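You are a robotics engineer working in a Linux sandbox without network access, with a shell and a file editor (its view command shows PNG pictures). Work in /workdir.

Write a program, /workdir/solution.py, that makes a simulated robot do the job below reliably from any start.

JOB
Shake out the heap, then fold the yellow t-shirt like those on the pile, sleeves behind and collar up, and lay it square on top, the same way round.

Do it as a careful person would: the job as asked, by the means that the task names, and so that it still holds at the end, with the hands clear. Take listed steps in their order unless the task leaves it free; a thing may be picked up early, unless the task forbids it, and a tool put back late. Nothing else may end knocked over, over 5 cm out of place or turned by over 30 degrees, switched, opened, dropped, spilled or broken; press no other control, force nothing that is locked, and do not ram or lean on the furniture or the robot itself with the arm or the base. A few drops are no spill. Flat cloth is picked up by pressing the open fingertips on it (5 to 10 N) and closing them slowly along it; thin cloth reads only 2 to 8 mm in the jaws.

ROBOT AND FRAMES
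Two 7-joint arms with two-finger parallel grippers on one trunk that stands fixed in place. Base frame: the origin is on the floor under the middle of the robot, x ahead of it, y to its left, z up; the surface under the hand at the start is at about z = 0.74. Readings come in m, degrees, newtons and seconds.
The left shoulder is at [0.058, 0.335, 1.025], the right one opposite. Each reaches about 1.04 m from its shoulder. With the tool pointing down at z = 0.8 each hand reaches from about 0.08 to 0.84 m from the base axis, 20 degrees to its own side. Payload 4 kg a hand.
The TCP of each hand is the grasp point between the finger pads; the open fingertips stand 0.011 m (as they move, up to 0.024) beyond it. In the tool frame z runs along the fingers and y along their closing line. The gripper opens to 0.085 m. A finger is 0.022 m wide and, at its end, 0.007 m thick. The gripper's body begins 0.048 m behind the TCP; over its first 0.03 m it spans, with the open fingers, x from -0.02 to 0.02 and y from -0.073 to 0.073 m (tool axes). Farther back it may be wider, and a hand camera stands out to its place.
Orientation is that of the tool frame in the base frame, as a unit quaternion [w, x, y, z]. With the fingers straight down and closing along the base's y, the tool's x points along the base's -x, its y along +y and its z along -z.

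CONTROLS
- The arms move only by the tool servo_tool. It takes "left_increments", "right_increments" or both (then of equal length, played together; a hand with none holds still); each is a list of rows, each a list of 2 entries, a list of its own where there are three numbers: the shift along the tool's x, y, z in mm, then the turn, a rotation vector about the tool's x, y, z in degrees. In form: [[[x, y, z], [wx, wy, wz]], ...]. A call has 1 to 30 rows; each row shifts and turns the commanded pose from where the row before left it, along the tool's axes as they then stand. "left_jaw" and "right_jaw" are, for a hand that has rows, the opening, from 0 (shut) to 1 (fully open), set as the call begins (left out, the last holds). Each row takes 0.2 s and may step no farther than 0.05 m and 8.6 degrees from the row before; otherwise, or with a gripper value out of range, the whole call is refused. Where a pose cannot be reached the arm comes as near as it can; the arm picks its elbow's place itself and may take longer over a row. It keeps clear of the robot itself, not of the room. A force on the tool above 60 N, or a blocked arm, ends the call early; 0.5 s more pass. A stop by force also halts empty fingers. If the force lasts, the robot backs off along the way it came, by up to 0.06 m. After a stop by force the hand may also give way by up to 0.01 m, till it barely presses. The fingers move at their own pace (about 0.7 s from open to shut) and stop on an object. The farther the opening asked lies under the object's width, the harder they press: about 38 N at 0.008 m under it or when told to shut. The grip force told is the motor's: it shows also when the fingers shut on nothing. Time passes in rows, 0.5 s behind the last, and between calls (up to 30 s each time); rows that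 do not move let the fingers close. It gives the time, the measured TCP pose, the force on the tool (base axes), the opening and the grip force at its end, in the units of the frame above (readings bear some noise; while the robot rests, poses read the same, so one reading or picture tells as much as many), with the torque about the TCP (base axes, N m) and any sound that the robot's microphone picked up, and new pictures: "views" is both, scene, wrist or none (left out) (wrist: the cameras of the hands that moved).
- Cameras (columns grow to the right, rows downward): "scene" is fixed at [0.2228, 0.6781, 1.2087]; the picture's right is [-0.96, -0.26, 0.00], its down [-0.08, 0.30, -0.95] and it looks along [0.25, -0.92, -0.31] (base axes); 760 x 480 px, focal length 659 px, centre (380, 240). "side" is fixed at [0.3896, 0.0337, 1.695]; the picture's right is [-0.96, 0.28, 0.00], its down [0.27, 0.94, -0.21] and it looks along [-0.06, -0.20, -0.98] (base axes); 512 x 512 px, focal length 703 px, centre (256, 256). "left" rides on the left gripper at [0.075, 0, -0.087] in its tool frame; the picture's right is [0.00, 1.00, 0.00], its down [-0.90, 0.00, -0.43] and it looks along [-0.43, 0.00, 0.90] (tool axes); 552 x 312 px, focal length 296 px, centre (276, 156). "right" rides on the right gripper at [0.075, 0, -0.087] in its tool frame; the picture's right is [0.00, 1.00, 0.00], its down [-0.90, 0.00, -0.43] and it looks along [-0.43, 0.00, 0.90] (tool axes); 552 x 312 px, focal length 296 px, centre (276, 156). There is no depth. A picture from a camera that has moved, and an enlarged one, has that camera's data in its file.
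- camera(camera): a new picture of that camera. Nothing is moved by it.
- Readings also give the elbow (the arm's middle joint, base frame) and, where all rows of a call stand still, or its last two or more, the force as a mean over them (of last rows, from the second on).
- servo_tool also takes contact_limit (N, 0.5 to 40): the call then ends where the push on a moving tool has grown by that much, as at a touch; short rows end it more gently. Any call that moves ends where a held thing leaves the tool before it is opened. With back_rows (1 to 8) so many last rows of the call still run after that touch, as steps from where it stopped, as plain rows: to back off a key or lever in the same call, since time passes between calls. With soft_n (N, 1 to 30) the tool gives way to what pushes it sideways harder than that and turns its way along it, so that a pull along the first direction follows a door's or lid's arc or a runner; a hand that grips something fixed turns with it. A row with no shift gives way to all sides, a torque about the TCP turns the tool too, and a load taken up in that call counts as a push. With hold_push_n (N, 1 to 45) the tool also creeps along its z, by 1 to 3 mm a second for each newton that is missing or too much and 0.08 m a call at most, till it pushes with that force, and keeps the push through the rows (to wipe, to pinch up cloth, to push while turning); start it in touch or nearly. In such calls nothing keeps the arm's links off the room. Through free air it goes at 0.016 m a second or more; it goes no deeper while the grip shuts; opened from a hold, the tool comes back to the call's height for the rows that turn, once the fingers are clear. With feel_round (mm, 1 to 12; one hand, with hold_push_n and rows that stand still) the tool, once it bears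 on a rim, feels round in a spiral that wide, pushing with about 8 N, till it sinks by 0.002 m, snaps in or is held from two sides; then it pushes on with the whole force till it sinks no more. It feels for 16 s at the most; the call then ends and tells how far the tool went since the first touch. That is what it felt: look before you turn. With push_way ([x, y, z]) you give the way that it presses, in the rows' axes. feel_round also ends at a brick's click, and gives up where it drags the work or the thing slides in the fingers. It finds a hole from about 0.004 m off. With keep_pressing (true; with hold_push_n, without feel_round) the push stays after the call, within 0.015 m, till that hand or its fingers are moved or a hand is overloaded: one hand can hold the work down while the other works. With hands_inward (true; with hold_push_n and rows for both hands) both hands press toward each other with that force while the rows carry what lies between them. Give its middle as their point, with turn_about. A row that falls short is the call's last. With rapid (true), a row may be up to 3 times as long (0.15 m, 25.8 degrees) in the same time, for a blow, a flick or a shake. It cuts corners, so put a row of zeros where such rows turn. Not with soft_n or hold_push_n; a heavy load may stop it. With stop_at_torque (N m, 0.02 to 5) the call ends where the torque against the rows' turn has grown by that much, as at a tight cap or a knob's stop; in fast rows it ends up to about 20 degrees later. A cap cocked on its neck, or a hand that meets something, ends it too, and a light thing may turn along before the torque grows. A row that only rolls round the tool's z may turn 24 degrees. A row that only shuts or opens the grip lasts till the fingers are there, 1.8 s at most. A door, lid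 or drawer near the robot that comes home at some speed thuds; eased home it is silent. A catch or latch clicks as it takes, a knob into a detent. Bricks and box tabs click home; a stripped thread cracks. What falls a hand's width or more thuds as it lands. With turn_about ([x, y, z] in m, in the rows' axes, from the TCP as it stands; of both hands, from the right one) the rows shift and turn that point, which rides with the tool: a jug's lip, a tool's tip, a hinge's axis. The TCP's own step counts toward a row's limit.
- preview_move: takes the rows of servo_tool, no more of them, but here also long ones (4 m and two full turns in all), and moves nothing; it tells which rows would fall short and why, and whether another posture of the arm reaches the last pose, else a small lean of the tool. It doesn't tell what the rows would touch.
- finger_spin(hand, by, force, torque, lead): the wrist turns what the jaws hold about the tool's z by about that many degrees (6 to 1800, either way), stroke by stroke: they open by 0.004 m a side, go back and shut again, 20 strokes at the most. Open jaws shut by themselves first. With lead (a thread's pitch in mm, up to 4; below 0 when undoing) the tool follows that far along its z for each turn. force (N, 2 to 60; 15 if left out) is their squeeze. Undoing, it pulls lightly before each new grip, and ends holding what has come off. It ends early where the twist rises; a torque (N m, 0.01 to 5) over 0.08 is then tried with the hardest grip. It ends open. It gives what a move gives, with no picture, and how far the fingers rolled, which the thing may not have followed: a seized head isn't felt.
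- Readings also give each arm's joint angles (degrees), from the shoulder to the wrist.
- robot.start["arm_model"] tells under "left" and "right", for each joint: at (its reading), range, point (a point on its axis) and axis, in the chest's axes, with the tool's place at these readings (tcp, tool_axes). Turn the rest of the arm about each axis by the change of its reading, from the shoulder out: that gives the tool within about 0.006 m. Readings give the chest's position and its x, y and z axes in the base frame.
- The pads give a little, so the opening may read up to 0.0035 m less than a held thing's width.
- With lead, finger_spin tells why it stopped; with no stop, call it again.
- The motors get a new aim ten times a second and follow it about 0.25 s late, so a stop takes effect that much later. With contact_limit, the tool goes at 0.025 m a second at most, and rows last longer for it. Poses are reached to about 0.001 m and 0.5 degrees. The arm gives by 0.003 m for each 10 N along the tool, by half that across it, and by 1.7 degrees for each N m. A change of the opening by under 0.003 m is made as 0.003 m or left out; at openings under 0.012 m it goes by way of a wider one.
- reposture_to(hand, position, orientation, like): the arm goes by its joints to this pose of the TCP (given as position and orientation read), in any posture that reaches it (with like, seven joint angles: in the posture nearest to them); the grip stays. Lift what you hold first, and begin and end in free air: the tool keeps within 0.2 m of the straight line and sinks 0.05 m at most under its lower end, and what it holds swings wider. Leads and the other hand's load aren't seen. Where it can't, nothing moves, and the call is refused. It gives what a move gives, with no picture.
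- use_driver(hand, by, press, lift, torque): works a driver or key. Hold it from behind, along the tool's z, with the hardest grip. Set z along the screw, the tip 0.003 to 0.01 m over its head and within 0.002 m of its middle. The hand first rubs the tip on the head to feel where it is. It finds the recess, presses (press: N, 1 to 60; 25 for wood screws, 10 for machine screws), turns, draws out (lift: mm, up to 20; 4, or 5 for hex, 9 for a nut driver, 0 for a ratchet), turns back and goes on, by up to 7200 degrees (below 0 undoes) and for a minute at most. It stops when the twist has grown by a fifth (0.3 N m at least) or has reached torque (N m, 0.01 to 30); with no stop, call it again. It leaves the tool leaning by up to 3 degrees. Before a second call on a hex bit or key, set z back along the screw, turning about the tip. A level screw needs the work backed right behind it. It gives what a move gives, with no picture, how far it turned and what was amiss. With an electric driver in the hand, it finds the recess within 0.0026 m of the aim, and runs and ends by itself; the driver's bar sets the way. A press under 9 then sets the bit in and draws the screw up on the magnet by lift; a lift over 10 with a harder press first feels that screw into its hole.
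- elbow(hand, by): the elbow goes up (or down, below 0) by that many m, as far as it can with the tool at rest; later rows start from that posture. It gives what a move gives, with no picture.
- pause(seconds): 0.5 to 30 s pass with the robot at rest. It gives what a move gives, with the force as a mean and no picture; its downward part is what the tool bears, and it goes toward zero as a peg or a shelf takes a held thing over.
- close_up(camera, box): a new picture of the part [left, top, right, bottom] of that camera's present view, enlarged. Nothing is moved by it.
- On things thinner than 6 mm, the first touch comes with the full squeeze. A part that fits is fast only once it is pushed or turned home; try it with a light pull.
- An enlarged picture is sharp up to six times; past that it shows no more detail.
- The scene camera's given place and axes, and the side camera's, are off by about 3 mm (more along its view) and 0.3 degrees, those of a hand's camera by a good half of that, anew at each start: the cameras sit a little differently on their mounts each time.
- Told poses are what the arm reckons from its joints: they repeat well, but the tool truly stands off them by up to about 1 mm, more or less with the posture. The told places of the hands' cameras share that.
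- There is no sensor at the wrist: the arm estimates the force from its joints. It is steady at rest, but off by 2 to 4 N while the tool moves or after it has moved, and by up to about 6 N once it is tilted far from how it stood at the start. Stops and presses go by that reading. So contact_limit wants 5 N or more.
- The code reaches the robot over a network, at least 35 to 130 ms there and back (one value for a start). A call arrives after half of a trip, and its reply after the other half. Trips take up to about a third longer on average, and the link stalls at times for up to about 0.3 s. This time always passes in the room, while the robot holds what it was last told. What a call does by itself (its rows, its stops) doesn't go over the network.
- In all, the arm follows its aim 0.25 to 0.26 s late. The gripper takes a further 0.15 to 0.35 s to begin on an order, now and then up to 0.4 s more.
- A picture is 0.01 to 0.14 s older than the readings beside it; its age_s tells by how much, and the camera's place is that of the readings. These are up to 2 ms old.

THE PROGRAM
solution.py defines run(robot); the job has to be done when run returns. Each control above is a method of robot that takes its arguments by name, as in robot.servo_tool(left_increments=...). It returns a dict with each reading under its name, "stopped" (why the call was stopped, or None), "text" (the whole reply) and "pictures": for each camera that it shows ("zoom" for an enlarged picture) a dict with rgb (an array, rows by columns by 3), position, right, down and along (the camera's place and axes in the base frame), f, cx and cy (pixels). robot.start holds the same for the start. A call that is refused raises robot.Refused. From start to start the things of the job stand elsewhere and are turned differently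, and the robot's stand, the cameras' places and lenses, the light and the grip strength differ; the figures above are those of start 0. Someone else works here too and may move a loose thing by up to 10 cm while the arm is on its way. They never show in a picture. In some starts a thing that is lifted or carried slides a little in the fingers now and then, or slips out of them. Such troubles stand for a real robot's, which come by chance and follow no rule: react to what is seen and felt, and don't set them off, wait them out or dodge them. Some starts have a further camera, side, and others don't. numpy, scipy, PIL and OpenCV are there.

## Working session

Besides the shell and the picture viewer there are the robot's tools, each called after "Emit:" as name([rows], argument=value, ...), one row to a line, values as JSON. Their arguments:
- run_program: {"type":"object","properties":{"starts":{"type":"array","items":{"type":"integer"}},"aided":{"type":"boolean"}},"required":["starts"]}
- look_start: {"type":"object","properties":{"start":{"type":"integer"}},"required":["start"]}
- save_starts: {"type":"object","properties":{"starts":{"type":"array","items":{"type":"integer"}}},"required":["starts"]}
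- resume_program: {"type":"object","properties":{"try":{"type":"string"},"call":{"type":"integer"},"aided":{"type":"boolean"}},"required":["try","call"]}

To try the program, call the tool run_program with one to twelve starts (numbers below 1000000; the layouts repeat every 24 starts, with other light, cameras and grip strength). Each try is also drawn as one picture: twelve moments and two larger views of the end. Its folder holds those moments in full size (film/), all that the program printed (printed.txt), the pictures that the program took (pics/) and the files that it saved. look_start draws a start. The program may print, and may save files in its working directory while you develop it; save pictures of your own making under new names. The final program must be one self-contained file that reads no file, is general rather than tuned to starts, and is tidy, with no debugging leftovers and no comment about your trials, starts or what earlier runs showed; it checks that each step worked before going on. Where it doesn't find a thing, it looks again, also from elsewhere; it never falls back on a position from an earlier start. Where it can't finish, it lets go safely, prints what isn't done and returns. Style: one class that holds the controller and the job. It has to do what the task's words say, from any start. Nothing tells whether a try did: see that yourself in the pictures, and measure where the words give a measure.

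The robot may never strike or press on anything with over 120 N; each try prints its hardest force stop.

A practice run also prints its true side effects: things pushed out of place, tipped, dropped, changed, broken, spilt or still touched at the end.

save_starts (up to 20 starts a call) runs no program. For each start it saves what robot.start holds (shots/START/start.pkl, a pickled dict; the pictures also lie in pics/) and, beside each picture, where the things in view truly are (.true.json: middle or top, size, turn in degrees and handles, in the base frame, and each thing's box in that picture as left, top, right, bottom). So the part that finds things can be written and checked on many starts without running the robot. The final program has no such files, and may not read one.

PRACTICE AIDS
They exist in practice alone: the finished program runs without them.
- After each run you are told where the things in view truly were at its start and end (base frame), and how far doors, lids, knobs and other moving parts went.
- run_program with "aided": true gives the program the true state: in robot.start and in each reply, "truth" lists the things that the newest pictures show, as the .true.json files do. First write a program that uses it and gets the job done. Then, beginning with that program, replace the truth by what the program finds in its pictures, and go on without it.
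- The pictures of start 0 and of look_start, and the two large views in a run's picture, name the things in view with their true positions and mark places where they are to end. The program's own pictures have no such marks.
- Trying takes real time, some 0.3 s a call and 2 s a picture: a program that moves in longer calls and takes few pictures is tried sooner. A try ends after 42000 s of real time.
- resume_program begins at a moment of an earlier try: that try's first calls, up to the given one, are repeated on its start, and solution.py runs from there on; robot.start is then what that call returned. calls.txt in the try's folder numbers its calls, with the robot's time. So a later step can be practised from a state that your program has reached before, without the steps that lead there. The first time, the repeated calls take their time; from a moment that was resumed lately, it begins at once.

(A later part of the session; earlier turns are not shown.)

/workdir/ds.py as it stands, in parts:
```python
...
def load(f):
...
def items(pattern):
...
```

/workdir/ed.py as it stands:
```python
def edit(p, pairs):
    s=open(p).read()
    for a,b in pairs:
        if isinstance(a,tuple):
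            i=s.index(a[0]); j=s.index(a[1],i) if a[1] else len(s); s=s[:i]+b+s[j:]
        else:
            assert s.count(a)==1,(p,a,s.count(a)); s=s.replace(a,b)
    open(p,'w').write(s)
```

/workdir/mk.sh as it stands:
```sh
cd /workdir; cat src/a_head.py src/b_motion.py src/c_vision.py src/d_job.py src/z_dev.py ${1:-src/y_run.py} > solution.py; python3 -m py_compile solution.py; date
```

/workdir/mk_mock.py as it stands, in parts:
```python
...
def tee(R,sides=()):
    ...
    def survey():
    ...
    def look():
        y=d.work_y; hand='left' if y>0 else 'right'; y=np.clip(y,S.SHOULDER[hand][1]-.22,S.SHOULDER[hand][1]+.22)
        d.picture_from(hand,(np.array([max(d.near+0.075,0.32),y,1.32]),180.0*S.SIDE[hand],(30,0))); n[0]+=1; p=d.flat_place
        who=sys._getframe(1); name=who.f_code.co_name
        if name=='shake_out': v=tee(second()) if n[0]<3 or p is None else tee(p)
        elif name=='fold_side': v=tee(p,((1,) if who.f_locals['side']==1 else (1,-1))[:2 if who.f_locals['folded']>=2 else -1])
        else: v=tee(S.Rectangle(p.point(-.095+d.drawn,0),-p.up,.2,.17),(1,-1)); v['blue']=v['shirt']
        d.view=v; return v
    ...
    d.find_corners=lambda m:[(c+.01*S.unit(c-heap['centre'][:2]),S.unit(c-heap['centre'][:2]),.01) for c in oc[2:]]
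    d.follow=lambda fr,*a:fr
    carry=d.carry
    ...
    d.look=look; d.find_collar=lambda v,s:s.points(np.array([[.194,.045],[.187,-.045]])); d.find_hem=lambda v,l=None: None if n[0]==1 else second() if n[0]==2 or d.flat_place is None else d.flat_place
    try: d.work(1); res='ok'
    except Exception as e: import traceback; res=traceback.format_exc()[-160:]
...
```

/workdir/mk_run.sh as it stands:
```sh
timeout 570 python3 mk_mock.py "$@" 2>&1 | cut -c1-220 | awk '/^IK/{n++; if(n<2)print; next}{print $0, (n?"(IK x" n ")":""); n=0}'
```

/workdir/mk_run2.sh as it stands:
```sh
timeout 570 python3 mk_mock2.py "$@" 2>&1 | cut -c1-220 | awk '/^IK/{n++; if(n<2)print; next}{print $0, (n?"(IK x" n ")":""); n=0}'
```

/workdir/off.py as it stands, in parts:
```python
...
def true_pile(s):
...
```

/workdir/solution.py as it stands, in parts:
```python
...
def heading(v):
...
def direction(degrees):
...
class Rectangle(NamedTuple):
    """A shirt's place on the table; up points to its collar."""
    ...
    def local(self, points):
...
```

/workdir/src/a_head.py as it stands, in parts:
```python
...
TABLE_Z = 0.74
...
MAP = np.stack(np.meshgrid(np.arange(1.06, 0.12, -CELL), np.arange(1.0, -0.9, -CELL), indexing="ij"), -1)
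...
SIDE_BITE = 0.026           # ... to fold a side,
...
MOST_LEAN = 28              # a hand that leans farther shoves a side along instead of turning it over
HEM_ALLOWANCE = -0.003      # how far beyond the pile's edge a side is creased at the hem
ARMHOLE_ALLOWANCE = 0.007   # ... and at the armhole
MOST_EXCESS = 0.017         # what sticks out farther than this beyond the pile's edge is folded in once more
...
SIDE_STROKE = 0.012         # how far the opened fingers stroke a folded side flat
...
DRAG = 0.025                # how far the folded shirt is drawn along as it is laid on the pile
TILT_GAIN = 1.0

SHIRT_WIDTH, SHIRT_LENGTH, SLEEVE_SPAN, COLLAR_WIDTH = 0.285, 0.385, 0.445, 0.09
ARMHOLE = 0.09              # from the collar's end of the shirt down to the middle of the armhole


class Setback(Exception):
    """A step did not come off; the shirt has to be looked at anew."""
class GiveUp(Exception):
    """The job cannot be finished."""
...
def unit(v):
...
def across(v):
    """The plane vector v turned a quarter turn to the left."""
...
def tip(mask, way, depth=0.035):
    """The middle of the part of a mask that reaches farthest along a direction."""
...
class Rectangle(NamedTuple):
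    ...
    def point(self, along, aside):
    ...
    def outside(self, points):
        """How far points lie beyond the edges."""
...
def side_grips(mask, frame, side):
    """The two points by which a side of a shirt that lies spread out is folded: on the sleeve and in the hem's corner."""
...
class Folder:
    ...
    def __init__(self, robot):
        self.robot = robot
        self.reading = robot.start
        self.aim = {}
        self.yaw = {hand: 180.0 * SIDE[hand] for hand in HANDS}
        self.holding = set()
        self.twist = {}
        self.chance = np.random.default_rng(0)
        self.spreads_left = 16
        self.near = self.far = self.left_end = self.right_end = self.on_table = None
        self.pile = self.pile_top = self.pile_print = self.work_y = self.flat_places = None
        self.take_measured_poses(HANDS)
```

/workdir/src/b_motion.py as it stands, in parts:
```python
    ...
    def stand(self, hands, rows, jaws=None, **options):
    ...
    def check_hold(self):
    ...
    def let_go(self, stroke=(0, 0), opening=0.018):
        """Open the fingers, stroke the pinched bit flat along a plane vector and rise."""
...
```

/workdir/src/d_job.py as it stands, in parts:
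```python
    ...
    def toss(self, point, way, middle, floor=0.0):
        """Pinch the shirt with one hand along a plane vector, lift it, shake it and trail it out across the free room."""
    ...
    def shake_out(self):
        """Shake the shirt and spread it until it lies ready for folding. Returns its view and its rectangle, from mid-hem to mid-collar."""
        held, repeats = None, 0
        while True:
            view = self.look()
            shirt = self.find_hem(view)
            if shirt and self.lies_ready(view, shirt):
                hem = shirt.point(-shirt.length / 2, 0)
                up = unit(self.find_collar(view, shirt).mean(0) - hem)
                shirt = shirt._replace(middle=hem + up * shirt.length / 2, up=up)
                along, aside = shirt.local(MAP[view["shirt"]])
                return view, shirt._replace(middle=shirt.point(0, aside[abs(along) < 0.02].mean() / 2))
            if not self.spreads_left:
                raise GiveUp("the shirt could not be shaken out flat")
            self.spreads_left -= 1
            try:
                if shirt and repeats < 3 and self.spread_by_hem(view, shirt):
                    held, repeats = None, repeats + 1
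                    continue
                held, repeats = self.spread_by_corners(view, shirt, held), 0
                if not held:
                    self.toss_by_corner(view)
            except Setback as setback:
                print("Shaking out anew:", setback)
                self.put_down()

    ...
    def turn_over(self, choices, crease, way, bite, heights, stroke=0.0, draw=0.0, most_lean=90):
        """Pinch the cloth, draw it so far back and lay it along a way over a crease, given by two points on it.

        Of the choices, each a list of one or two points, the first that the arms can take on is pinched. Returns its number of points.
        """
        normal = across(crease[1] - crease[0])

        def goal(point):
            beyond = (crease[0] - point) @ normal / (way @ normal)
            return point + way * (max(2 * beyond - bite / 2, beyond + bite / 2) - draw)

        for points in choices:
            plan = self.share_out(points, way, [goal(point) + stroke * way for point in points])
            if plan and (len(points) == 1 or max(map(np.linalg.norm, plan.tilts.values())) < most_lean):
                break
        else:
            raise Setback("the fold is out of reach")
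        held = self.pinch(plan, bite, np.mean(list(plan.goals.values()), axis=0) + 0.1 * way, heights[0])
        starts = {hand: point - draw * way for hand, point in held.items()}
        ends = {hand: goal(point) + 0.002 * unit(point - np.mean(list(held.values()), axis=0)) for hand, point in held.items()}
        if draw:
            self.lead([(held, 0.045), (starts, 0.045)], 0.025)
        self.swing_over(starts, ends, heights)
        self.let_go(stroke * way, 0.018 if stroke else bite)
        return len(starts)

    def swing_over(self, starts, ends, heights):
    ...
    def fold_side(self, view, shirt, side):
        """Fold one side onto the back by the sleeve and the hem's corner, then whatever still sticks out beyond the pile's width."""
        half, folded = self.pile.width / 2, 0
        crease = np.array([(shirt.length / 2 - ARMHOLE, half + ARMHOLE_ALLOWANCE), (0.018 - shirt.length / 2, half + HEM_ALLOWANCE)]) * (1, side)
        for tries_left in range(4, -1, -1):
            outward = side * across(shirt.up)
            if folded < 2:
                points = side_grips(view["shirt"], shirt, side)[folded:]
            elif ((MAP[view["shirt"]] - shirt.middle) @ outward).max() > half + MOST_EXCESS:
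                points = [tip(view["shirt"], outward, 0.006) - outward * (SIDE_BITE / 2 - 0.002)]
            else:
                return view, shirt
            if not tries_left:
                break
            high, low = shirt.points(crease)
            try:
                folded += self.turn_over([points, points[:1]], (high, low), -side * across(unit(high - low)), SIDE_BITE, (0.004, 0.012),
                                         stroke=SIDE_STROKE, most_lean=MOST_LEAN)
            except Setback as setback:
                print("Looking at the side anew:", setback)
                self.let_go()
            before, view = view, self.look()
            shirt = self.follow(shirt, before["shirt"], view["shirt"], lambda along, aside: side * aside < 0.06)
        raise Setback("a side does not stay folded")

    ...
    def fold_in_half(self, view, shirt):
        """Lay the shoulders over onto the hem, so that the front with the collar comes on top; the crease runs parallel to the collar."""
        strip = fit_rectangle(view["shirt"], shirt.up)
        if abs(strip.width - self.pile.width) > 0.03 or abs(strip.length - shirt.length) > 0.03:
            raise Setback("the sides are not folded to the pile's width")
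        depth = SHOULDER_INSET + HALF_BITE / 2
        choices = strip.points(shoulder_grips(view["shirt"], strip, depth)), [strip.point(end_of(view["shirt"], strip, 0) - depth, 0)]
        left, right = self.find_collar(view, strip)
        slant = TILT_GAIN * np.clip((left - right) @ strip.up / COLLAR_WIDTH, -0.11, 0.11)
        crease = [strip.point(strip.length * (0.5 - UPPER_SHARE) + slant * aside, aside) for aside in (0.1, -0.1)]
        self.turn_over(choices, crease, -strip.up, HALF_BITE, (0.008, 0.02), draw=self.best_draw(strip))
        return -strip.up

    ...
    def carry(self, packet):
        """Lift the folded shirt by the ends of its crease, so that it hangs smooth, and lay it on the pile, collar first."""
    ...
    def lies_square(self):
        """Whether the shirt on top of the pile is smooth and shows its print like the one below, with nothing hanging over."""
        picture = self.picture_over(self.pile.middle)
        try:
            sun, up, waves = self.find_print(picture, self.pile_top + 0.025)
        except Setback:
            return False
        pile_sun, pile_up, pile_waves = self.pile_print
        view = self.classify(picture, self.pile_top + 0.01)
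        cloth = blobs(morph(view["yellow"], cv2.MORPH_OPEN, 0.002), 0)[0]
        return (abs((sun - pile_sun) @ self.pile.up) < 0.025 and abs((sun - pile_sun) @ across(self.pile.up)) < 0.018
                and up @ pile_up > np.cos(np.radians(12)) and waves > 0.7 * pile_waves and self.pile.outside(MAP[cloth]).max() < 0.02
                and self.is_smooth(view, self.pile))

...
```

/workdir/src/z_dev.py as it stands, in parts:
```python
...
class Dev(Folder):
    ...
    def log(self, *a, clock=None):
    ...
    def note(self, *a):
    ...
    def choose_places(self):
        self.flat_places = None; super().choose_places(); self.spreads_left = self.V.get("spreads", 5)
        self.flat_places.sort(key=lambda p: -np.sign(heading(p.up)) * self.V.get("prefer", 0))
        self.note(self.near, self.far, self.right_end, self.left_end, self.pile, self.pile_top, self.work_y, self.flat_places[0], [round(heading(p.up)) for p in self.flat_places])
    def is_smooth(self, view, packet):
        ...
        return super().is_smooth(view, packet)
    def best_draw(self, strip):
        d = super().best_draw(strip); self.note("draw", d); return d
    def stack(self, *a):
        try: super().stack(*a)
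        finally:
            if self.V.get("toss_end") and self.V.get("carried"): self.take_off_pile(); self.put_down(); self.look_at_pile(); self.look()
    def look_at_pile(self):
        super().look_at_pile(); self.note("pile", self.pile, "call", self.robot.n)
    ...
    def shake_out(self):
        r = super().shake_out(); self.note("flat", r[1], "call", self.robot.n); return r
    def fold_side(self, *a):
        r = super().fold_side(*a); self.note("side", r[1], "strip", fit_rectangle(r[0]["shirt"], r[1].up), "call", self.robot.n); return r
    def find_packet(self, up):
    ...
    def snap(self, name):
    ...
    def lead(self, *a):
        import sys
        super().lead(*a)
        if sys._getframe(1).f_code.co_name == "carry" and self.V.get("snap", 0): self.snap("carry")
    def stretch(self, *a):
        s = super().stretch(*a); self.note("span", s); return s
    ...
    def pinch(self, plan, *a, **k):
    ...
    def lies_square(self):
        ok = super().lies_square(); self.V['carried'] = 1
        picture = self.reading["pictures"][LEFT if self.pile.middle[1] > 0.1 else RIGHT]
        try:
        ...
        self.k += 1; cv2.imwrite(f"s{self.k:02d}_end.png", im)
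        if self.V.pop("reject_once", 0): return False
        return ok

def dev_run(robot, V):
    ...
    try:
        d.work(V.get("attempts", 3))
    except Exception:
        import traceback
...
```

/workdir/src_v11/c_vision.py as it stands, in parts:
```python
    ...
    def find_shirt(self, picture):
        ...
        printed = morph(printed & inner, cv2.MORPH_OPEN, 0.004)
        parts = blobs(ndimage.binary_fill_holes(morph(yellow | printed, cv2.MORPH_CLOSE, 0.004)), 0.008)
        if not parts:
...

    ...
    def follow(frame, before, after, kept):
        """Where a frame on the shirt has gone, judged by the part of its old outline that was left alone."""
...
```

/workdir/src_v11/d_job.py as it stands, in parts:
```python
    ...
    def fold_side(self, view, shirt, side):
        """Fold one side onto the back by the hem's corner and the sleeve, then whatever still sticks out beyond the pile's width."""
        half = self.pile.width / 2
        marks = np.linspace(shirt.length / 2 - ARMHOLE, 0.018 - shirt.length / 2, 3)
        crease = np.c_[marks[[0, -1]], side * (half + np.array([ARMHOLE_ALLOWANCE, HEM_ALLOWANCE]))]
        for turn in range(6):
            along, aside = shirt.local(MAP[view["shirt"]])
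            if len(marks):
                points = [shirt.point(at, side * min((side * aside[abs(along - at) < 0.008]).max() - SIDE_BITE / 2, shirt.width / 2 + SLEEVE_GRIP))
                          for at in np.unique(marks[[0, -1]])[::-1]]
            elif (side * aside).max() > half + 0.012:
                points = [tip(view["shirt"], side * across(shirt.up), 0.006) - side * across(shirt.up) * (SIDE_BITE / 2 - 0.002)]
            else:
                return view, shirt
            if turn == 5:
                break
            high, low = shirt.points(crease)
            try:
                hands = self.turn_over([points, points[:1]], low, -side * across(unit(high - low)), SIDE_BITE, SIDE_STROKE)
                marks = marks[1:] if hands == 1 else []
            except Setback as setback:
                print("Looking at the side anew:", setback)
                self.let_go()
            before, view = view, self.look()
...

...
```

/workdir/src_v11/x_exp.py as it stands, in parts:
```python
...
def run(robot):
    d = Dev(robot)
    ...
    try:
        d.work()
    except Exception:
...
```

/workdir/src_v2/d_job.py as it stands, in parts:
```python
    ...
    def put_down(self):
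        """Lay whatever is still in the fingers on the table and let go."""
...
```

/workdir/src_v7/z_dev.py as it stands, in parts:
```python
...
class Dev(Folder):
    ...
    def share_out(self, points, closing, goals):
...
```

View /workdir/runs/020_start1/film.png

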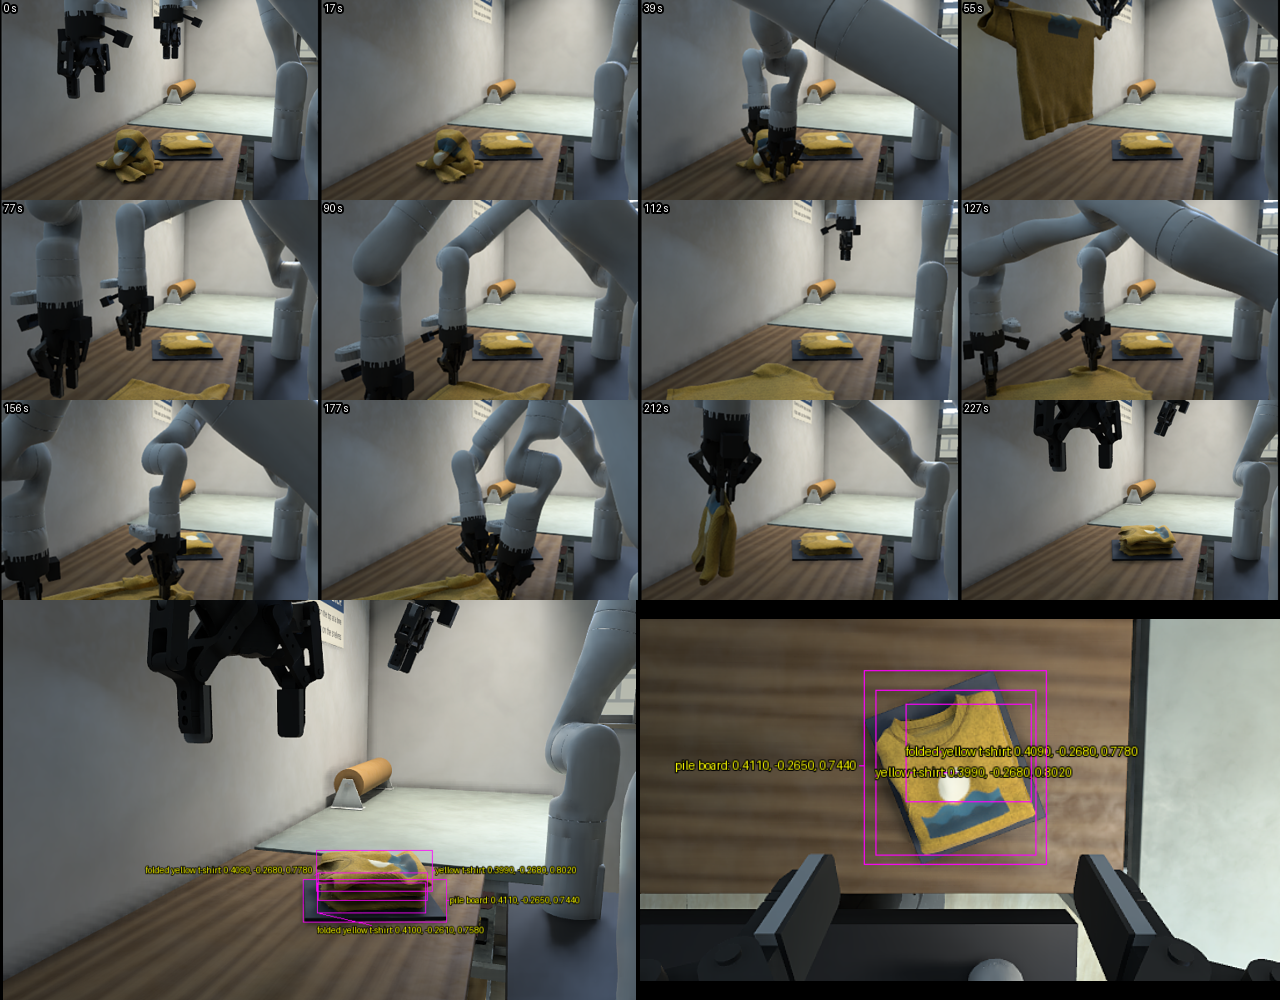

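```bash
cd /workdir; python3 tl.py '020_*'; python3 - <<'E'
import glob,json,re,numpy as np
for d in sorted(glob.glob('runs/01[3-9]_*')+glob.glob('runs/02*')):
    s=int(d.split('start')[1])
    try: L=open(d+'/log.txt').read()
    except: continue
    T=[t for f in glob.glob(f'shots/{s}/pics/*.true.json') for t in json.load(open(f))['things'] if t['name']=='yellow t-shirt'][0]
    m=re.search(r'TRUTH 1 (.*)',L)
    if m:
        e=np.linalg.norm(np.array(eval(m.group(1))['centre'])-T['centre'])
        if e>.004: print(d,'moved',e)
    for l in L.splitlines():
        if 'PRINT' in l: print(d[5:],l[:100])
E
```

```text
020_1   -135   1.3   2.9   0.7  86.3   2.1  -0.8  -0.3  -0.3  -1.6   8.0
020_10  -134   0.3   3.0   0.7  87.7   1.2  -0.1  -0.1   0.1   0.9   1.5
020_11  -133   2.7   4.7   3.8  87.5   1.0  -3.6   1.5   4.3   1.8   6.4
020_13  -132   1.8   2.6   4.1  80.4  -1.3  -8.5   4.4  -2.6  -0.5   3.9
020_14   161   2.5   3.1   1.9  89.8   8.2   2.1  -1.0   5.3   6.0  12.5
020_17  -130   3.5   3.1   6.8  87.1  -2.7  -7.6   3.8  -3.5   2.7  -1.9
020_18  -130   3.2   3.8   5.0  84.5  -0.6  -0.6   6.8   0.7   3.5  -1.0
020_2   -128   2.8   3.5   7.3  81.4  -7.8  -9.5   5.7  -0.6  -3.3   0.0
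020_21  -132   1.9   3.0   3.2  84.7   1.1   0.2   2.4   0.2   0.5   0.8
020_5    150   3.1   2.8   7.0  85.0  -5.5  -7.6   1.7   0.1   2.9   9.8
020_8   -145   5.7   5.6   3.0  91.5   5.8   3.6   1.3  -2.0  -1.5   4.9
020_9   -135   2.0   4.1   2.8  89.1   6.0   4.6   2.6  -5.1   4.5  -9.7
              fcol   fsh  scol    cw  cmid     N   hem    cs    wt   wav
mean           2.6   3.5   3.9  86.2   0.6  -2.3   2.4  -0.3   1.3   2.9
corr cs      -0.09 -0.00 -0.20  0.13  0.16  0.06 -0.37  1.00  0.24  0.71
corr wt      -0.03 -0.07 -0.06  0.41  0.41  0.34 -0.17  0.24  1.00 -0.03
corr wav      0.08 -0.16 -0.16  0.08  0.07 -0.13 -0.54  0.71 -0.03  1.00
013_start1 [ 4810 217.8] PRINT The shirt does not lie square on the pile; taking it off again.
013_start1 [ 5671 248.6] PRINT Beginning anew: the shirt is not folded like those on the pile
013_start11 [ 4676 197.5] PRINT The shirt does not lie square on the pile; taking it off again.
013_start11 [ 5267 225.6] PRINT Beginning anew: the shirt is not folded like those on the pile
013_start14 [ 4685 217.9] PRINT The shirt does not lie square on the pile; taking it off again.
013_start15 [ 6293 308.2] PRINT The shirt does not lie square on the pile; taking it off again.
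013_start15 [ 6626 334.7] PRINT Beginning anew: the shirt is not folded like those on the pile
013_start19 [ 2551 127.5] PRINT Looking at the side anew: a hand does not get to the cloth
013_start22 [ 4870 200.7] PRINT The shirt does not lie square on the pile; taking it off again.
013_start22 [ 5792 232.9] PRINT Beginning anew: the shirt is not folded like those on the pile
013_start5 [ 4036 186.3] PRINT The shirt does not lie square on the pile; taking it off again.
013_start5 [ 4491 205.2] PRINT Beginning anew: the cloth is not in the fingers
013_start7 [ 7450 387.7] PRINT The shirt does not lie square on the pile; taking it off again.
013_start9 [ 7426 373.4] PRINT Shaking out anew: the cloth is not in the fingers
014_start11 [ 4819 176.4] PRINT Beginning anew: the cloth is not in the fingers
014_start17 [ 4425 179.0] PRINT Beginning anew: the shirt is not folded like those on the pile
014_start17 [14849 633.3] PRINT Shaking out anew: a move was cut short
014_start19 [ 3616 141.2] PRINT Looking at the side anew: a move was cut short
014_start19 [ 4371 188.8] PRINT Beginning anew: the sides are not folded to the pile's width
014_start7 [ 3733 153.9] PRINT Beginning anew: the sides are not folded to the pile's width
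014_start9 [ 5936 230.5] PRINT Beginning anew: the shirt did not lie neatly on the pile
015_start10 [ 4457 178.2] PRINT Beginning anew: the shirt is not folded like those on the pile
015_start17 [ 4963 186.6] PRINT Beginning anew: the shirt is not folded like those on the pile
016_start10 [ 6587 196.5] PRINT Beginning anew: the shirt is not folded like those on the pile
016_start12 [ 6521 204.6] PRINT Beginning anew: the shirt is not folded like those on the pile
016_start15 [ 6524 201.0] PRINT Beginning anew: the shirt is not folded like those on the pile
016_start19 [ 6542 217.3] PRINT Beginning anew: the shirt is not folded like those on the pile
016_start4 [ 6517 227.6] PRINT Beginning anew: the shirt is not folded like those on the pile
016_start5 [ 6356 189.3] PRINT Beginning anew: the shirt is not folded like those on the pile
016_start9 [ 6525 190.3] PRINT Beginning anew: the shirt is not folded like those on the pile
018_start19 [ 4232 225.7] PRINT Beginning anew: a side does not stay folded
018_start4 [ 3119 163.6] PRINT Looking at the side anew: a move was cut short
018_start9 [ 4003 200.3] PRINT Beginning anew: a side does not stay folded
019_start14 [ 3157 188.8] PRINT Beginning anew: a side does not stay folded
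019_start8 [  641  59.2] PRINT Shaking out anew: the cloth is not in the fingers
019_start8 [ 2630 141.1] PRINT Shaking out anew: the arms would meet
020_start8 [  859  56.8] PRINT Shaking out anew: the cloth is not in the fingers
020_start8 [ 3625 190.8] PRINT Looking at the side anew: the cloth is not in the fingers
```

```bash
cd /workdir; grep -v TRUTH runs/020_start8/log.txt | awk '{t=$3+0; if (substr($0,8,5)+0>42 && substr($0,8,5)+0<58 || substr($0,8,5)+0>178 && substr($0,8,5)+0<215) print}' | cut -c1-250; python3 sf.py 6 020_start8 020_start14
```

```text
[  510  47.2] #14 servo_tool rows=2 {'hold_push_n': 7.0} | l 0.5460 0.1042 0.7683 E 0.40 0.35 1.28 F 1.4 1.0 6.8 w 3.5 | r 0.6929 -0.0195 0.7659 E 0.43 -0.18 1.15 F -0.3 -4.1 6.8 w 4.3 
[  510  47.2] NOTE held [0.0035, 0.0043]  (0, 0)
[  627  50.0] #15 servo_tool rows=9 {'rapid': True} | l 0.5944 0.2101 1.1879 E 0.34 0.40 1.33 F 0.9 -1.0 1.0 w 3.5 | r 0.5903 0.0107 1.1891 E 0.28 -0.21 1.36 F -1.1 -2.8 -1.1 w 4.1 
[  840  56.0] #16 servo_tool rows=28 {'contact_limit': 5.0} | l 0.5954 0.3313 1.1881 E 0.32 0.44 1.34 F 1.3 -0.6 0.0 w 3.5 | r 0.5919 -0.1101 1.1885 E 0.28 -0.23 1.37 F 0.2 -1.2 -1.5 w 0.9 ODD {'stopped': 'stopped in row 27 (right hand): the force on
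[  840  56.0] NOTE span 0.427
[  859  56.8] #17 servo_tool rows=1 {} | l 0.5919 0.3248 1.1942 E 0.31 0.43 1.35 F 1.1 -1.8 -0.7 w 3.5 | r 0.5907 -0.1030 1.1926 E 0.28 -0.23 1.37 F 0.8 -1.9 -1.6 w 0.0 
[  859  56.8] PRINT Shaking out anew: the cloth is not in the fingers
[ 3292 179.0] #69 servo_tool rows=7 {'rapid': True} | l 0.6470 0.3625 0.8625 E 0.38 0.25 1.28 F 1.0 -1.0 -0.3 w 25.5 | r 0.3911 0.2256 0.8610 E 0.33 -0.08 1.22 F 1.1 -1.8 0.7 w 26.4 
[ 3296 180.3] #70 elbow rows=0 {'hand': 'left', 'by': 0.1} | l 0.6471 0.3618 0.8629 E 0.37 0.28 1.30 F 0.5 -1.5 1.8 w 25.5 | r 0.3912 0.2252 0.8619 E 0.33 -0.08 1.22 F 1.0 -1.9 0.5 w 26.4 ODD {'left hand out of reach, approached as far as the arm can
[ 3316 181.7] #71 servo_tool rows=4 {} | l 0.6473 0.3622 0.7660 E 0.41 0.24 1.24 F -1.3 0.8 7.0 w 25.5 | r 0.3919 0.2254 0.7663 E 0.35 -0.07 1.18 F -0.5 -2.5 6.8 w 26.7 
[ 3354 182.8] #72 servo_tool rows=3 {'hold_push_n': 7.0} | l 0.6473 0.3622 0.7660 E 0.41 0.24 1.24 F -1.4 0.7 6.8 w 25.5 | r 0.3919 0.2254 0.7663 E 0.35 -0.07 1.18 F -0.5 -2.8 6.5 w 26.7 
[ 3562 188.6] #73 servo_tool rows=2 {'hold_push_n': 7.0} | l 0.6484 0.3611 0.7664 E 0.41 0.23 1.24 F -0.2 -1.7 7.7 w 5.2 | r 0.3934 0.2253 0.7669 E 0.35 -0.07 1.18 F 0.6 -2.0 6.9 w 7.2 
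[ 3562 188.6] NOTE held [0.0072, 0.0052]  (0, 0)
[ 3625 190.8] #74 servo_tool rows=8 {} | l 0.6887 0.2986 0.7721 E 0.42 0.21 1.21 F 0.0 0.5 2.3 w 4.9 | r 0.4585 0.1146 0.7703 E 0.40 -0.16 1.21 F 0.8 -0.5 -0.4 w 0.0 
[ 3625 190.8] PRINT Looking at the side anew: the cloth is not in the fingers
[ 3661 192.2] #75 servo_tool rows=2 {} | l 0.6893 0.2988 0.7716 E 0.42 0.21 1.21 F -0.7 0.2 1.3 w 18.0 | r 0.4584 0.1145 0.7702 E 0.40 -0.16 1.21 F 0.8 -0.6 -0.7 w 18.0 
[ 3699 193.8] #76 servo_tool rows=5 {} | l 0.6900 0.2997 0.8615 E 0.40 0.22 1.25 F 1.2 -0.4 2.0 w 18.0 | r 0.4597 0.1148 0.8606 E 0.38 -0.18 1.25 F -0.2 -0.6 -0.5 w 18.0 
[ 3708 196.5] #77 servo_tool rows=6 {'rapid': True} | l 0.3799 0.1186 1.3400 E 0.04 0.31 1.44 F 1.2 1.0 1.1 w 85.3 | r 0.3635 -0.3856 1.0799 E 0.06 -0.42 1.44 F 0.7 -2.0 -1.0 w 85.3 
[ 3711 197.2] #78 servo_tool rows=1 {'views': 'wrist'} | l 0.3802 0.1185 1.3400 E 0.04 0.31 1.44 F 1.2 0.9 1.0 w 85.3 
[ 3715 197.2] PINCH {'r': ([0.394, 0.219], 0, 0), 'l': ([0.676, 0.316], 0, 0)}
[ 3732 202.7] #80 servo_tool rows=7 {'rapid': True} | l 0.6756 0.3174 0.8646 E 0.39 0.26 1.28 F -0.3 -0.1 0.1 w 26.1 | r 0.3931 0.2185 0.8622 E 0.34 -0.09 1.22 F -0.5 -1.6 -1.2 w 26.4 
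[ 3755 204.3] #81 servo_tool rows=4 {} | l 0.6758 0.3166 0.7697 E 0.41 0.21 1.22 F -1.6 -0.7 8.6 w 26.4 | r 0.3929 0.2191 0.7660 E 0.36 -0.07 1.18 F 0.6 -2.4 5.6 w 26.4 
[ 3796 205.5] #82 servo_tool rows=3 {'hold_push_n': 7.0} | l 0.6756 0.3168 0.7700 E 0.41 0.21 1.22 F -1.2 -0.3 7.0 w 26.1 | r 0.3928 0.2191 0.7659 E 0.35 -0.07 1.18 F 0.7 -2.3 6.1 w 26.7 
[ 4000 211.3] #83 servo_tool rows=2 {'hold_push_n': 7.0} | l 0.6763 0.3161 0.7701 E 0.41 0.21 1.22 F 0.8 -1.4 6.9 w 4.9 | r 0.3940 0.2190 0.7664 E 0.35 -0.07 1.18 F -0.5 -4.9 6.9 w 2.0 
[ 4000 211.3] NOTE held [0.002, 0.0049]  (0, 0)[ WARN:0@0.071] global loadsave.cpp:275 findDecoder imread_('runs/020_start8/s09.png'): can't open/read file: check file path/integrity
```

View /workdir/v/m.png

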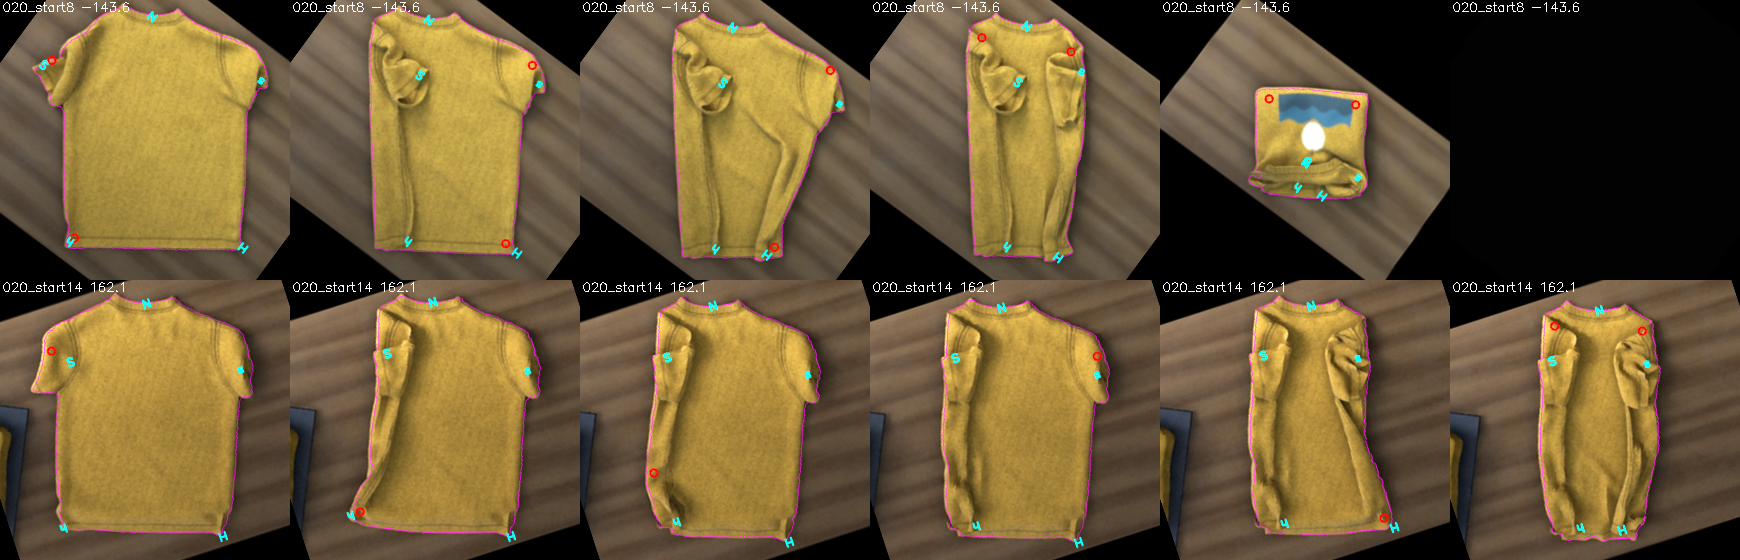

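```bash
cd /workdir; python3 - <<'E'
import sys,glob,re,numpy as np
import solution as S, off
P=r' R\(\[\s*(\S+)\s+(\S+)\s*\] (\S+) L(\S+) W(\S+)\)'
def R(m): x,y,h,l,w=map(float,m.groups()); return S.Rectangle(np.array([x,y]),S.direction(h),l,w)
rows=[]
for d in sorted(glob.glob('runs/020_*')):
    Tp=off.true_pile(int(d.split('start')[1]))
    for l in open(d+'/log.txt'):
        m=re.search(r'TRUTH (\d+) (.*)',l)
        if m: T=eval(m.group(2))
        m=re.search('NOTE pile'+P,l)
        if m: pile=R(m)
        m=re.search('NOTE packet'+P,l)
        if m: p=R(m); c=p.local(np.array(T['centre'][:2])); 
        if 'TRUTH end' in l:
            t=eval(l.split('TRUTH end')[1]); e=pile.local(np.array(t['centre'][:2])); H=pile.local(np.mean(t['own_corners'][:2],0)[:2]); N=pile.local(np.array(t['neck'][:2]))
            rows.append([*c,*e,*H,*N]); print(d[5:].ljust(12),round(S.heading(p.up)),' '.join('%5.0f'%(1e3*x) for x in rows[-1]))
print(np.mean(rows,0)*1e3)
E
```

```text
020_start1   44   -11     1   -11     1    49    -7    82     6
020_start10  46   -11     3    -8    -2    44   -22    93    10
020_start11  51   -11     0    -9     3    52   -11    84     3
020_start13  46   -11     4   -16     6    30     2    82    11
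020_start14  -14   -12     5   -16     7    49    -2    80     8
020_start17  46   -13     5   -20     4    43    -2    51    22
020_start18  51   -10    -4   -14    -1    25   -17    93     9
020_start2   52    -7     1    -8     1    52     4    91    -5
020_start21  48    -7    -1   -12     1    52     7    81     8
020_start5   -30    -9     1   -11    -1    55   -23    83    17
020_start8   33    -8     8    -9     6    75     3    77    -2
020_start9   40    -9    -0   -17     1    32   -11    81    17
[ -9.81630096   1.87410001 -12.75309343   2.16743559  46.50671521
  -6.6949645   81.52284033   8.72212278]
```

```bash
cd /workdir; python3 - <<'E'
import pickle
for a,b in ((100,4),(1001,17),(54321,9),(777777,9),(24,0),(25,1)):
    print(a,b,[pickle.load(open(f'shots/{s}/start.pkl','rb'))['left_position'] for s in (a,b)])
E
rm -rf src_v12; cp -r src src_v12; python3 - <<'E'
from ed import edit
edit('src/a_head.py',[
('HEM_ALLOWANCE = -0.003 ','HEM_ALLOWANCE = -0.004 '),
('ARMHOLE_ALLOWANCE = 0.007 ','ARMHOLE_ALLOWANCE = 0.005 '),
('TILT_GAIN = 1.0\n','''MOST_SPREADS = 7            # how often the shirt is shaken and spread in one attempt
ATTEMPTS = 6
'''),
('''ARMHOLE = 0.09              # from the collar's end of the shirt down to the middle of the armhole
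''','''ARMHOLE = 0.09              # from the collar's end of the shirt down to the middle of the armhole
KNIT_SKEW = 0.04            # the slope by which the knit hangs askew
'''),
('        self.spreads_left = 16\n',''),
])
edit('src/c_vision.py',[('cv2.MORPH_CLOSE, 0.004)), 0.008)','cv2.MORPH_CLOSE, 0.004)), 0.012)')])
edit('src/d_job.py',[
('''        while True:
            view = self.look()
''','''        for spreads in itertools.count():
            view = self.look()
'''),
('''            if not self.spreads_left:
                raise GiveUp("the shirt could not be shaken out flat")
            self.spreads_left -= 1
''','''            if spreads == MOST_SPREADS:
                raise Setback("the shirt does not come to lie flat")
'''),
('''        Of the choices, each a list of one or two points, the first that the arms can take on is pinched. Returns its number of points.
''','''        Of the choices, each a list of one or two points, the first that the arms can take on is pinched.
'''),
('        return len(starts)\n',''),
(('        half, folded = ','    def best_draw('),'''        half = self.pile.width / 2
        crease = np.array([(shirt.length / 2 - ARMHOLE, half + ARMHOLE_ALLOWANCE), (0.018 - shirt.length / 2, half + HEM_ALLOWANCE)]) * (1, side)
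        for folds in itertools.count():
            outward = side * across(shirt.up)
            if ((MAP[view["shirt"]] - shirt.middle) @ outward).max() < half + MOST_EXCESS:
                return view, shirt
            if folds == 4:
                raise Setback("a side does not stay folded")
            points = [point for point in side_grips(view["shirt"], shirt, side) if (point - shirt.middle) @ outward > half + MOST_EXCESS]
            points = points or [tip(view["shirt"], outward, 0.006) - outward * (SIDE_BITE / 2 - 0.002)]
            high, low = shirt.points(crease)
            try:
                self.turn_over([points, points[:1]], (high, low), -side * across(unit(high - low)), SIDE_BITE, (0.004, 0.012),
                               stroke=SIDE_STROKE, most_lean=MOST_LEAN)
            except Setback as setback:
                print("Looking at the side anew:", setback)
                self.let_go()
            before, view = view, self.look()
            shirt = self.follow(shirt, before["shirt"], view["shirt"], lambda along, aside: side * aside < 0.06)

'''),
('slant = TILT_GAIN * np.clip((left - right) @ strip.up / COLLAR_WIDTH, -0.11, 0.11)','slant = np.clip((left - right) @ strip.up / COLLAR_WIDTH, -0.11, 0.11) + KNIT_SKEW'),
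('so that the front with the collar comes on top; the crease runs parallel to the collar.','so that the front comes on top; the crease slants with the collar, along the knit.'),
(('        return (abs((sun - pile_sun)',None),'''        along, aside = self.pile.local(MAP[cloth])
        return (abs((sun - pile_sun) @ self.pile.up) < 0.025 and abs((sun - pile_sun) @ across(self.pile.up)) < 0.016
                and up @ pile_up > np.cos(np.radians(10)) and waves > 0.7 * pile_waves and self.pile.outside(MAP[cloth]).max() < 0.018
                and np.ptp(along) < self.pile.length + 0.032 and np.ptp(aside) < self.pile.width + 0.028 and self.is_smooth(view, self.pile))

    def stack(self, up):
        """Lay the folded shirt on the pile; up is roughly the way to its collar."""
        self.look_at_pile()
        self.carry(self.find_packet(up))
        if not self.lies_square():
            raise Setback("the shirt does not lie neatly on the pile")

    def clear_pile(self):
        """Take the shirt off the pile if it has come to lie there, and measure the pile anew if it is in full view."""
        try:
            self.look()
        except Setback:
            self.toss(self.pile.point(0.02, 0), self.pile.up, self.pile.point(-0.05, 0), self.pile_top - TABLE_Z)
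        with contextlib.suppress(Setback):
            self.look_at_pile()
            self.choose_places()

    # ------------------------------------------------------------------ the job

    def work(self):
        self.survey()
        for attempt in range(1, ATTEMPTS + 1):
            try:
                if attempt > 1:
                    self.clear_pile()
                view, shirt = self.shake_out()
                for side in (1, -1):
                    view, shirt = self.fold_side(view, shirt, side)
                self.stack(self.fold_in_half(view, shirt))
                return
            except (Setback, ValueError, self.robot.Refused) as setback:
                print(f"Attempt {attempt} did not come off:", setback)
                self.put_down()
        raise GiveUp("the shirt does not lie neatly folded on the pile")
'''),
])
edit('src/z_dev.py',[
('; self.spreads_left = self.V.get("spreads", 5)',''),
(('    def stack(','    def look_at_pile('),'''    def clear_pile(self):
        self.note("clear_pile"); super().clear_pile(); self.note("cleared")
    def dump(self, off):
        view = self.look(); mid = MAP[view["shirt"]].mean(0); end = self.pile.point(*off)
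        (hand, point), = self.pinch(self.share_out([mid], direction(0), [end]), 0.05, mid + 0.01).items()
        self.lead([({hand: point}, 0.45), ({hand: end}, 0.45), ({hand: end}, 0.1)], 0.06); self.let_go(opening=0.05); self.snap("dump")
        raise Setback("dumped")
'''),
('''        r = super().shake_out(); self.note("flat", r[1], "call", self.robot.n); return r
''','''        if self.V.get("dump"): self.dump(self.V.pop("dump"))
        r = super().shake_out(); self.note("flat", r[1], "call", self.robot.n)
        if self.V.get("stop"): raise GiveUp("stopped")
        return r
'''),
('''        if sys._getframe(1).f_code.co_name == "carry" and self.V.get("snap", 0): self.snap("carry")
''','''        if sys._getframe(1).f_code.co_name == "carry":
            self.leads = getattr(self, "leads", 0) + 1
            n, hands = self.V.get("slip", (0, ()))
            if n == self.leads:
                self.V["stop"] = 1; self.stand(hands, 3, dict.fromkeys(hands, 0.03)); self.stand(hands, 3, dict.fromkeys(hands, 0.0)); self.snap("slip"); self.check_hold()
'''),
('d.work(V.get("attempts", 3))','d.work()'),
('''        if self.V.pop("reject_once", 0): return False
''','''        if not ok and self.V.get("short"): self.V["stop"] = 1
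'''),
])
E
sed -i "s/\[:2 if who.f_locals\['folded'\]>=2 else -1\]/[:2 if who.f_locals['folds']>=2-len(d.lastpinch) else -1]/; s/try: d.work(1)/try: S.ATTEMPTS=1; d.work()/; s/^    d.follow=lambda fr,\*a:fr/    d.follow=lambda fr,*a:fr; pi=d.pinch; d.pinch=lambda plan,*a:setattr(d,'lastpinch',plan.points) or pi(plan,*a)/" mk_mock.py; cp mk_mock.py mk_mock2.py; sh mk.sh; sh mk_run.sh 14 3 & sh mk_run2.sh 16 7; wait
```

```text
100 4 [[0.4229, 0.1819, 1.1054], [0.4307, 0.161, 1.0738]]
1001 17 [[0.4579, 0.2928, 1.0729], [0.4943, 0.2258, 1.0542]]
54321 9 [[0.4401, 0.1329, 1.0605], [0.4432, 0.1231, 1.0616]]
777777 9 [[0.4361, 0.1452, 1.1072], [0.4432, 0.1231, 1.0616]]
24 0 [[0.5243, 0.1453, 1.0133], [0.4889, 0.2373, 1.0249]]
25 1 [[0.4408, 0.1288, 1.0936], [0.4973, 0.2191, 1.0215]]
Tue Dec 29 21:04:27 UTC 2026
14 ok 153 160 4 gap 0.005 (2, 'right') wall -0.041 2 0:0/-60:45 30:45/0:6 0:0 0:0 0:0 0:0 0:18/0:0 0:0/0:21 BY None draw 0.12 4 
3 ok 129 -135 5 gap 0.024 (5, 'right') wall -0.047 1 0:0/0:0 0:0/0:0 0:0/0:12 0:0/0:0 0:0/0:0 0:0/0:0 BY None draw 0.12 0 
16 ok 129 -145 8 gap 0.01 (1, 'right') wall -0.03 3 0:0/0:0 0:0/0:0 0:0/-10:18 0:0/0:0 0:0/0:0 0:0/0:0 BY None draw 0.12 0 
7 ok 129 -145 4 gap 0.018 (1, 'right') wall -0.029 3 0:0/0:0 0:9/0:0 0:0/0:18 0:3/0:0 0:0/0:0 0:0/0:0 BY None draw 0.12 0 
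```

Emit:
save_starts(starts=[206,208,219,220,223,204,211,214,216,222,207,212])

```text
shots/206: start.pkl, pics/000_scene.true.json, pics/000_right.true.json, pics/000_left.true.json, pics/000_side.true.json
shots/208: start.pkl, pics/000_scene.true.json, pics/000_right.true.json, pics/000_left.true.json, pics/000_side.true.json
shots/219: start.pkl, pics/000_scene.true.json, pics/000_right.true.json, pics/000_left.true.json, pics/000_side.true.json
shots/220: start.pkl, pics/000_scene.true.json, pics/000_right.true.json, pics/000_left.true.json, pics/000_side.true.json
shots/223: start.pkl, pics/000_scene.true.json, pics/000_right.true.json, pics/000_left.true.json, pics/000_side.true.json
shots/204: start.pkl, pics/000_scene.true.json, pics/000_right.true.json, pics/000_left.true.json, pics/000_side.true.json
shots/211: start.pkl, pics/000_scene.true.json, pics/000_right.true.json, pics/000_left.true.json, pics/000_side.true.json
shots/214: start.pkl, pics/000_scene.true.json, pics/000_right.true.json, pics/000_left.true.json, pics/000_side.true.json
shots/216: start.pkl, pics/000_scene.true.json, pics/000_right.true.json, pics/000_left.true.json, pics/000_side.true.json
shots/222: start.pkl, pics/000_scene.true.json, pics/000_right.true.json, pics/000_left.true.json, pics/000_side.true.json
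shots/207: start.pkl, pics/000_scene.true.json, pics/000_right.true.json, pics/000_left.true.json, pics/000_side.true.json
shots/212: start.pkl, pics/000_scene.true.json, pics/000_right.true.json, pics/000_left.true.json, pics/000_side.true.json
```

```bash
cd /workdir; sed -i "s/S.ATTEMPTS=1; d.work()/S.ATTEMPTS=d.V.get('ATTEMPTS',1); d.work()/" mk_mock.py; cp mk_mock.py mk_mock2.py; V="{'dump':(0,0),'ATTEMPTS':2}" sh mk_run.sh 0 & V="{'slip':(2,('left',)),'ATTEMPTS':2}" sh mk_run2.sh 15; wait; grep -h "NOTE clear\|PRINT" /tmp/mock/0/log.txt /tmp/mock/15/log.txt
```

```text
0 int(-.095+d.drawn,0),-p.up,.2,.17),(1,-1)); v['blue']=v['shirt'] 
                            ^^^^^^^ 
AttributeError: 'NoneType' object has no attribute 'point' 
 6 None 9 gap 0.3 (0, 'right') wall -0.295 0  BY None draw None 0 
15 ok 131 -135 5 gap 0.032 (1, 'right') wall -0.021 6 0:0/0:0 0:0/0:0 0:0/0:0 0:0/0:0 0:0/0:0 0:0/0:0 BY None draw 0.1 0 
```

```bash
cd /workdir; python3 - <<'E'
from ed import edit
edit('mk_mock.py',[("        if name=='shake_out':","        if name=='clear_pile': raise S.Setback('none')\n        if name=='dump': v=tee(second()); n[0]-=1\n        elif name=='shake_out':")])
E
cp mk_mock.py mk_mock2.py; V="{'dump':(0,0),'ATTEMPTS':2}" sh mk_run.sh 0 & V="{'dump':(0,0.09),'ATTEMPTS':2}" sh mk_run2.sh 6; wait; grep -h "NOTE clear\|PRINT" /tmp/mock/0/log.txt /tmp/mock/6/log.txt
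python3 - <<'E'
import json,glob,pickle
for s in (206,208,219,220,223,204,211,214,216,222,207,212):
    o=[]
    for k in (s,s%24):
        T={t['name']+str(round(t['centre'][2],2)):t for f in glob.glob(f'shots/{k}/pics/*.true.json') for t in json.load(open(f))['things']}
        o.append([(n[:3],t['centre'][:2],t.get('yaw')) for n,t in sorted(T.items()) if n.startswith('yellow') or n.endswith('0.78')])
    print(s,o[0]==o[1],o[0],pickle.load(open(f'shots/{s}/start.pkl','rb'))['left_position'])
E
```

```text
6 .py", line 1169, in work 
    raise GiveUp("the shirt does not lie neatly folded on the pile") 
solution.GiveUp: the shirt does not lie neatly folded on the pile 
 38 None 13 gap 0.043 (0, 'right') wall -0.225 1 0:0 0:0  PRINT Attempt 1 did not come off: dumped  PRINT Attempt 2 did not come off: the arms would meet BY None draw None 0 
0 ok 139 -135 9 gap 0.024 (5, 'right') wall -0.017 2 0:0 0:9 0:0/0:0 0:0/0:0 0:0/0:0 0:0/0:0 0:0/0:0  PRINT Attempt 1 did not come off: dumped BY None draw 0.02 0 
[   10  19.0] PRINT Attempt 1 did not come off: dumped
[   11  19.0] NOTE clear_pile
[   22  41.2] NOTE cleared
[   10  18.6] PRINT Attempt 1 did not come off: dumped
[   10  18.6] NOTE clear_pile
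[   11  30.2] PRINT Attempt 2 did not come off: the arms would meet
206 True [('fol', [0.659, 0.026], -114.0), ('yel', [0.655, 0.341], None)] [0.5029, 0.46, 1.0352]
208 True [('fol', [0.557, -0.315], -99.0), ('yel', [0.627, 0.001], None)] [0.4253, 0.1746, 1.0756]
219 True [('fol', [0.631, -0.268], -111.0), ('yel', [0.531, 0.027], None)] [0.5201, 0.1576, 1.0288]
220 True [('fol', [0.566, -0.266], -95.0), ('yel', [0.555, 0.062], None)] [0.4294, 0.1651, 1.1069]
223 True [('fol', [0.592, -0.201], -105.0), ('yel', [0.578, 0.077], None)] [0.4803, 0.2548, 1.0441]
204 True [('fol', [0.538, -0.252], -91.0), ('yel', [0.544, 0.018], None)] [0.4111, 0.206, 1.0927]
211 True [('fol', [0.636, -0.222], -103.0), ('yel', [0.64, 0.095], None)] [0.479, 0.2588, 1.0617]
214 True [('fol', [0.661, -0.295], -93.0), ('yel', [0.604, -0.056], None)] [0.497, 0.2207, 1.0351]
216 True [('fol', [0.44, -0.271], -115.0), ('yel', [0.451, -0.044], None)] [0.5156, 0.1726, 1.0045]
222 True [('fol', [0.457, -0.295], -97.0), ('yel', [0.513, 0.025], None)] [0.5196, 0.1566, 1.0207]
207 True [('fol', [0.585, -0.197], -75.0), ('yel', [0.471, 0.064], None)] [0.4854, 0.2449, 1.0483]
212 True [('fol', [0.472, -0.19], -89.0), ('yel', [0.587, 0.012], None)] [0.4908, 0.2349, 1.031]
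```

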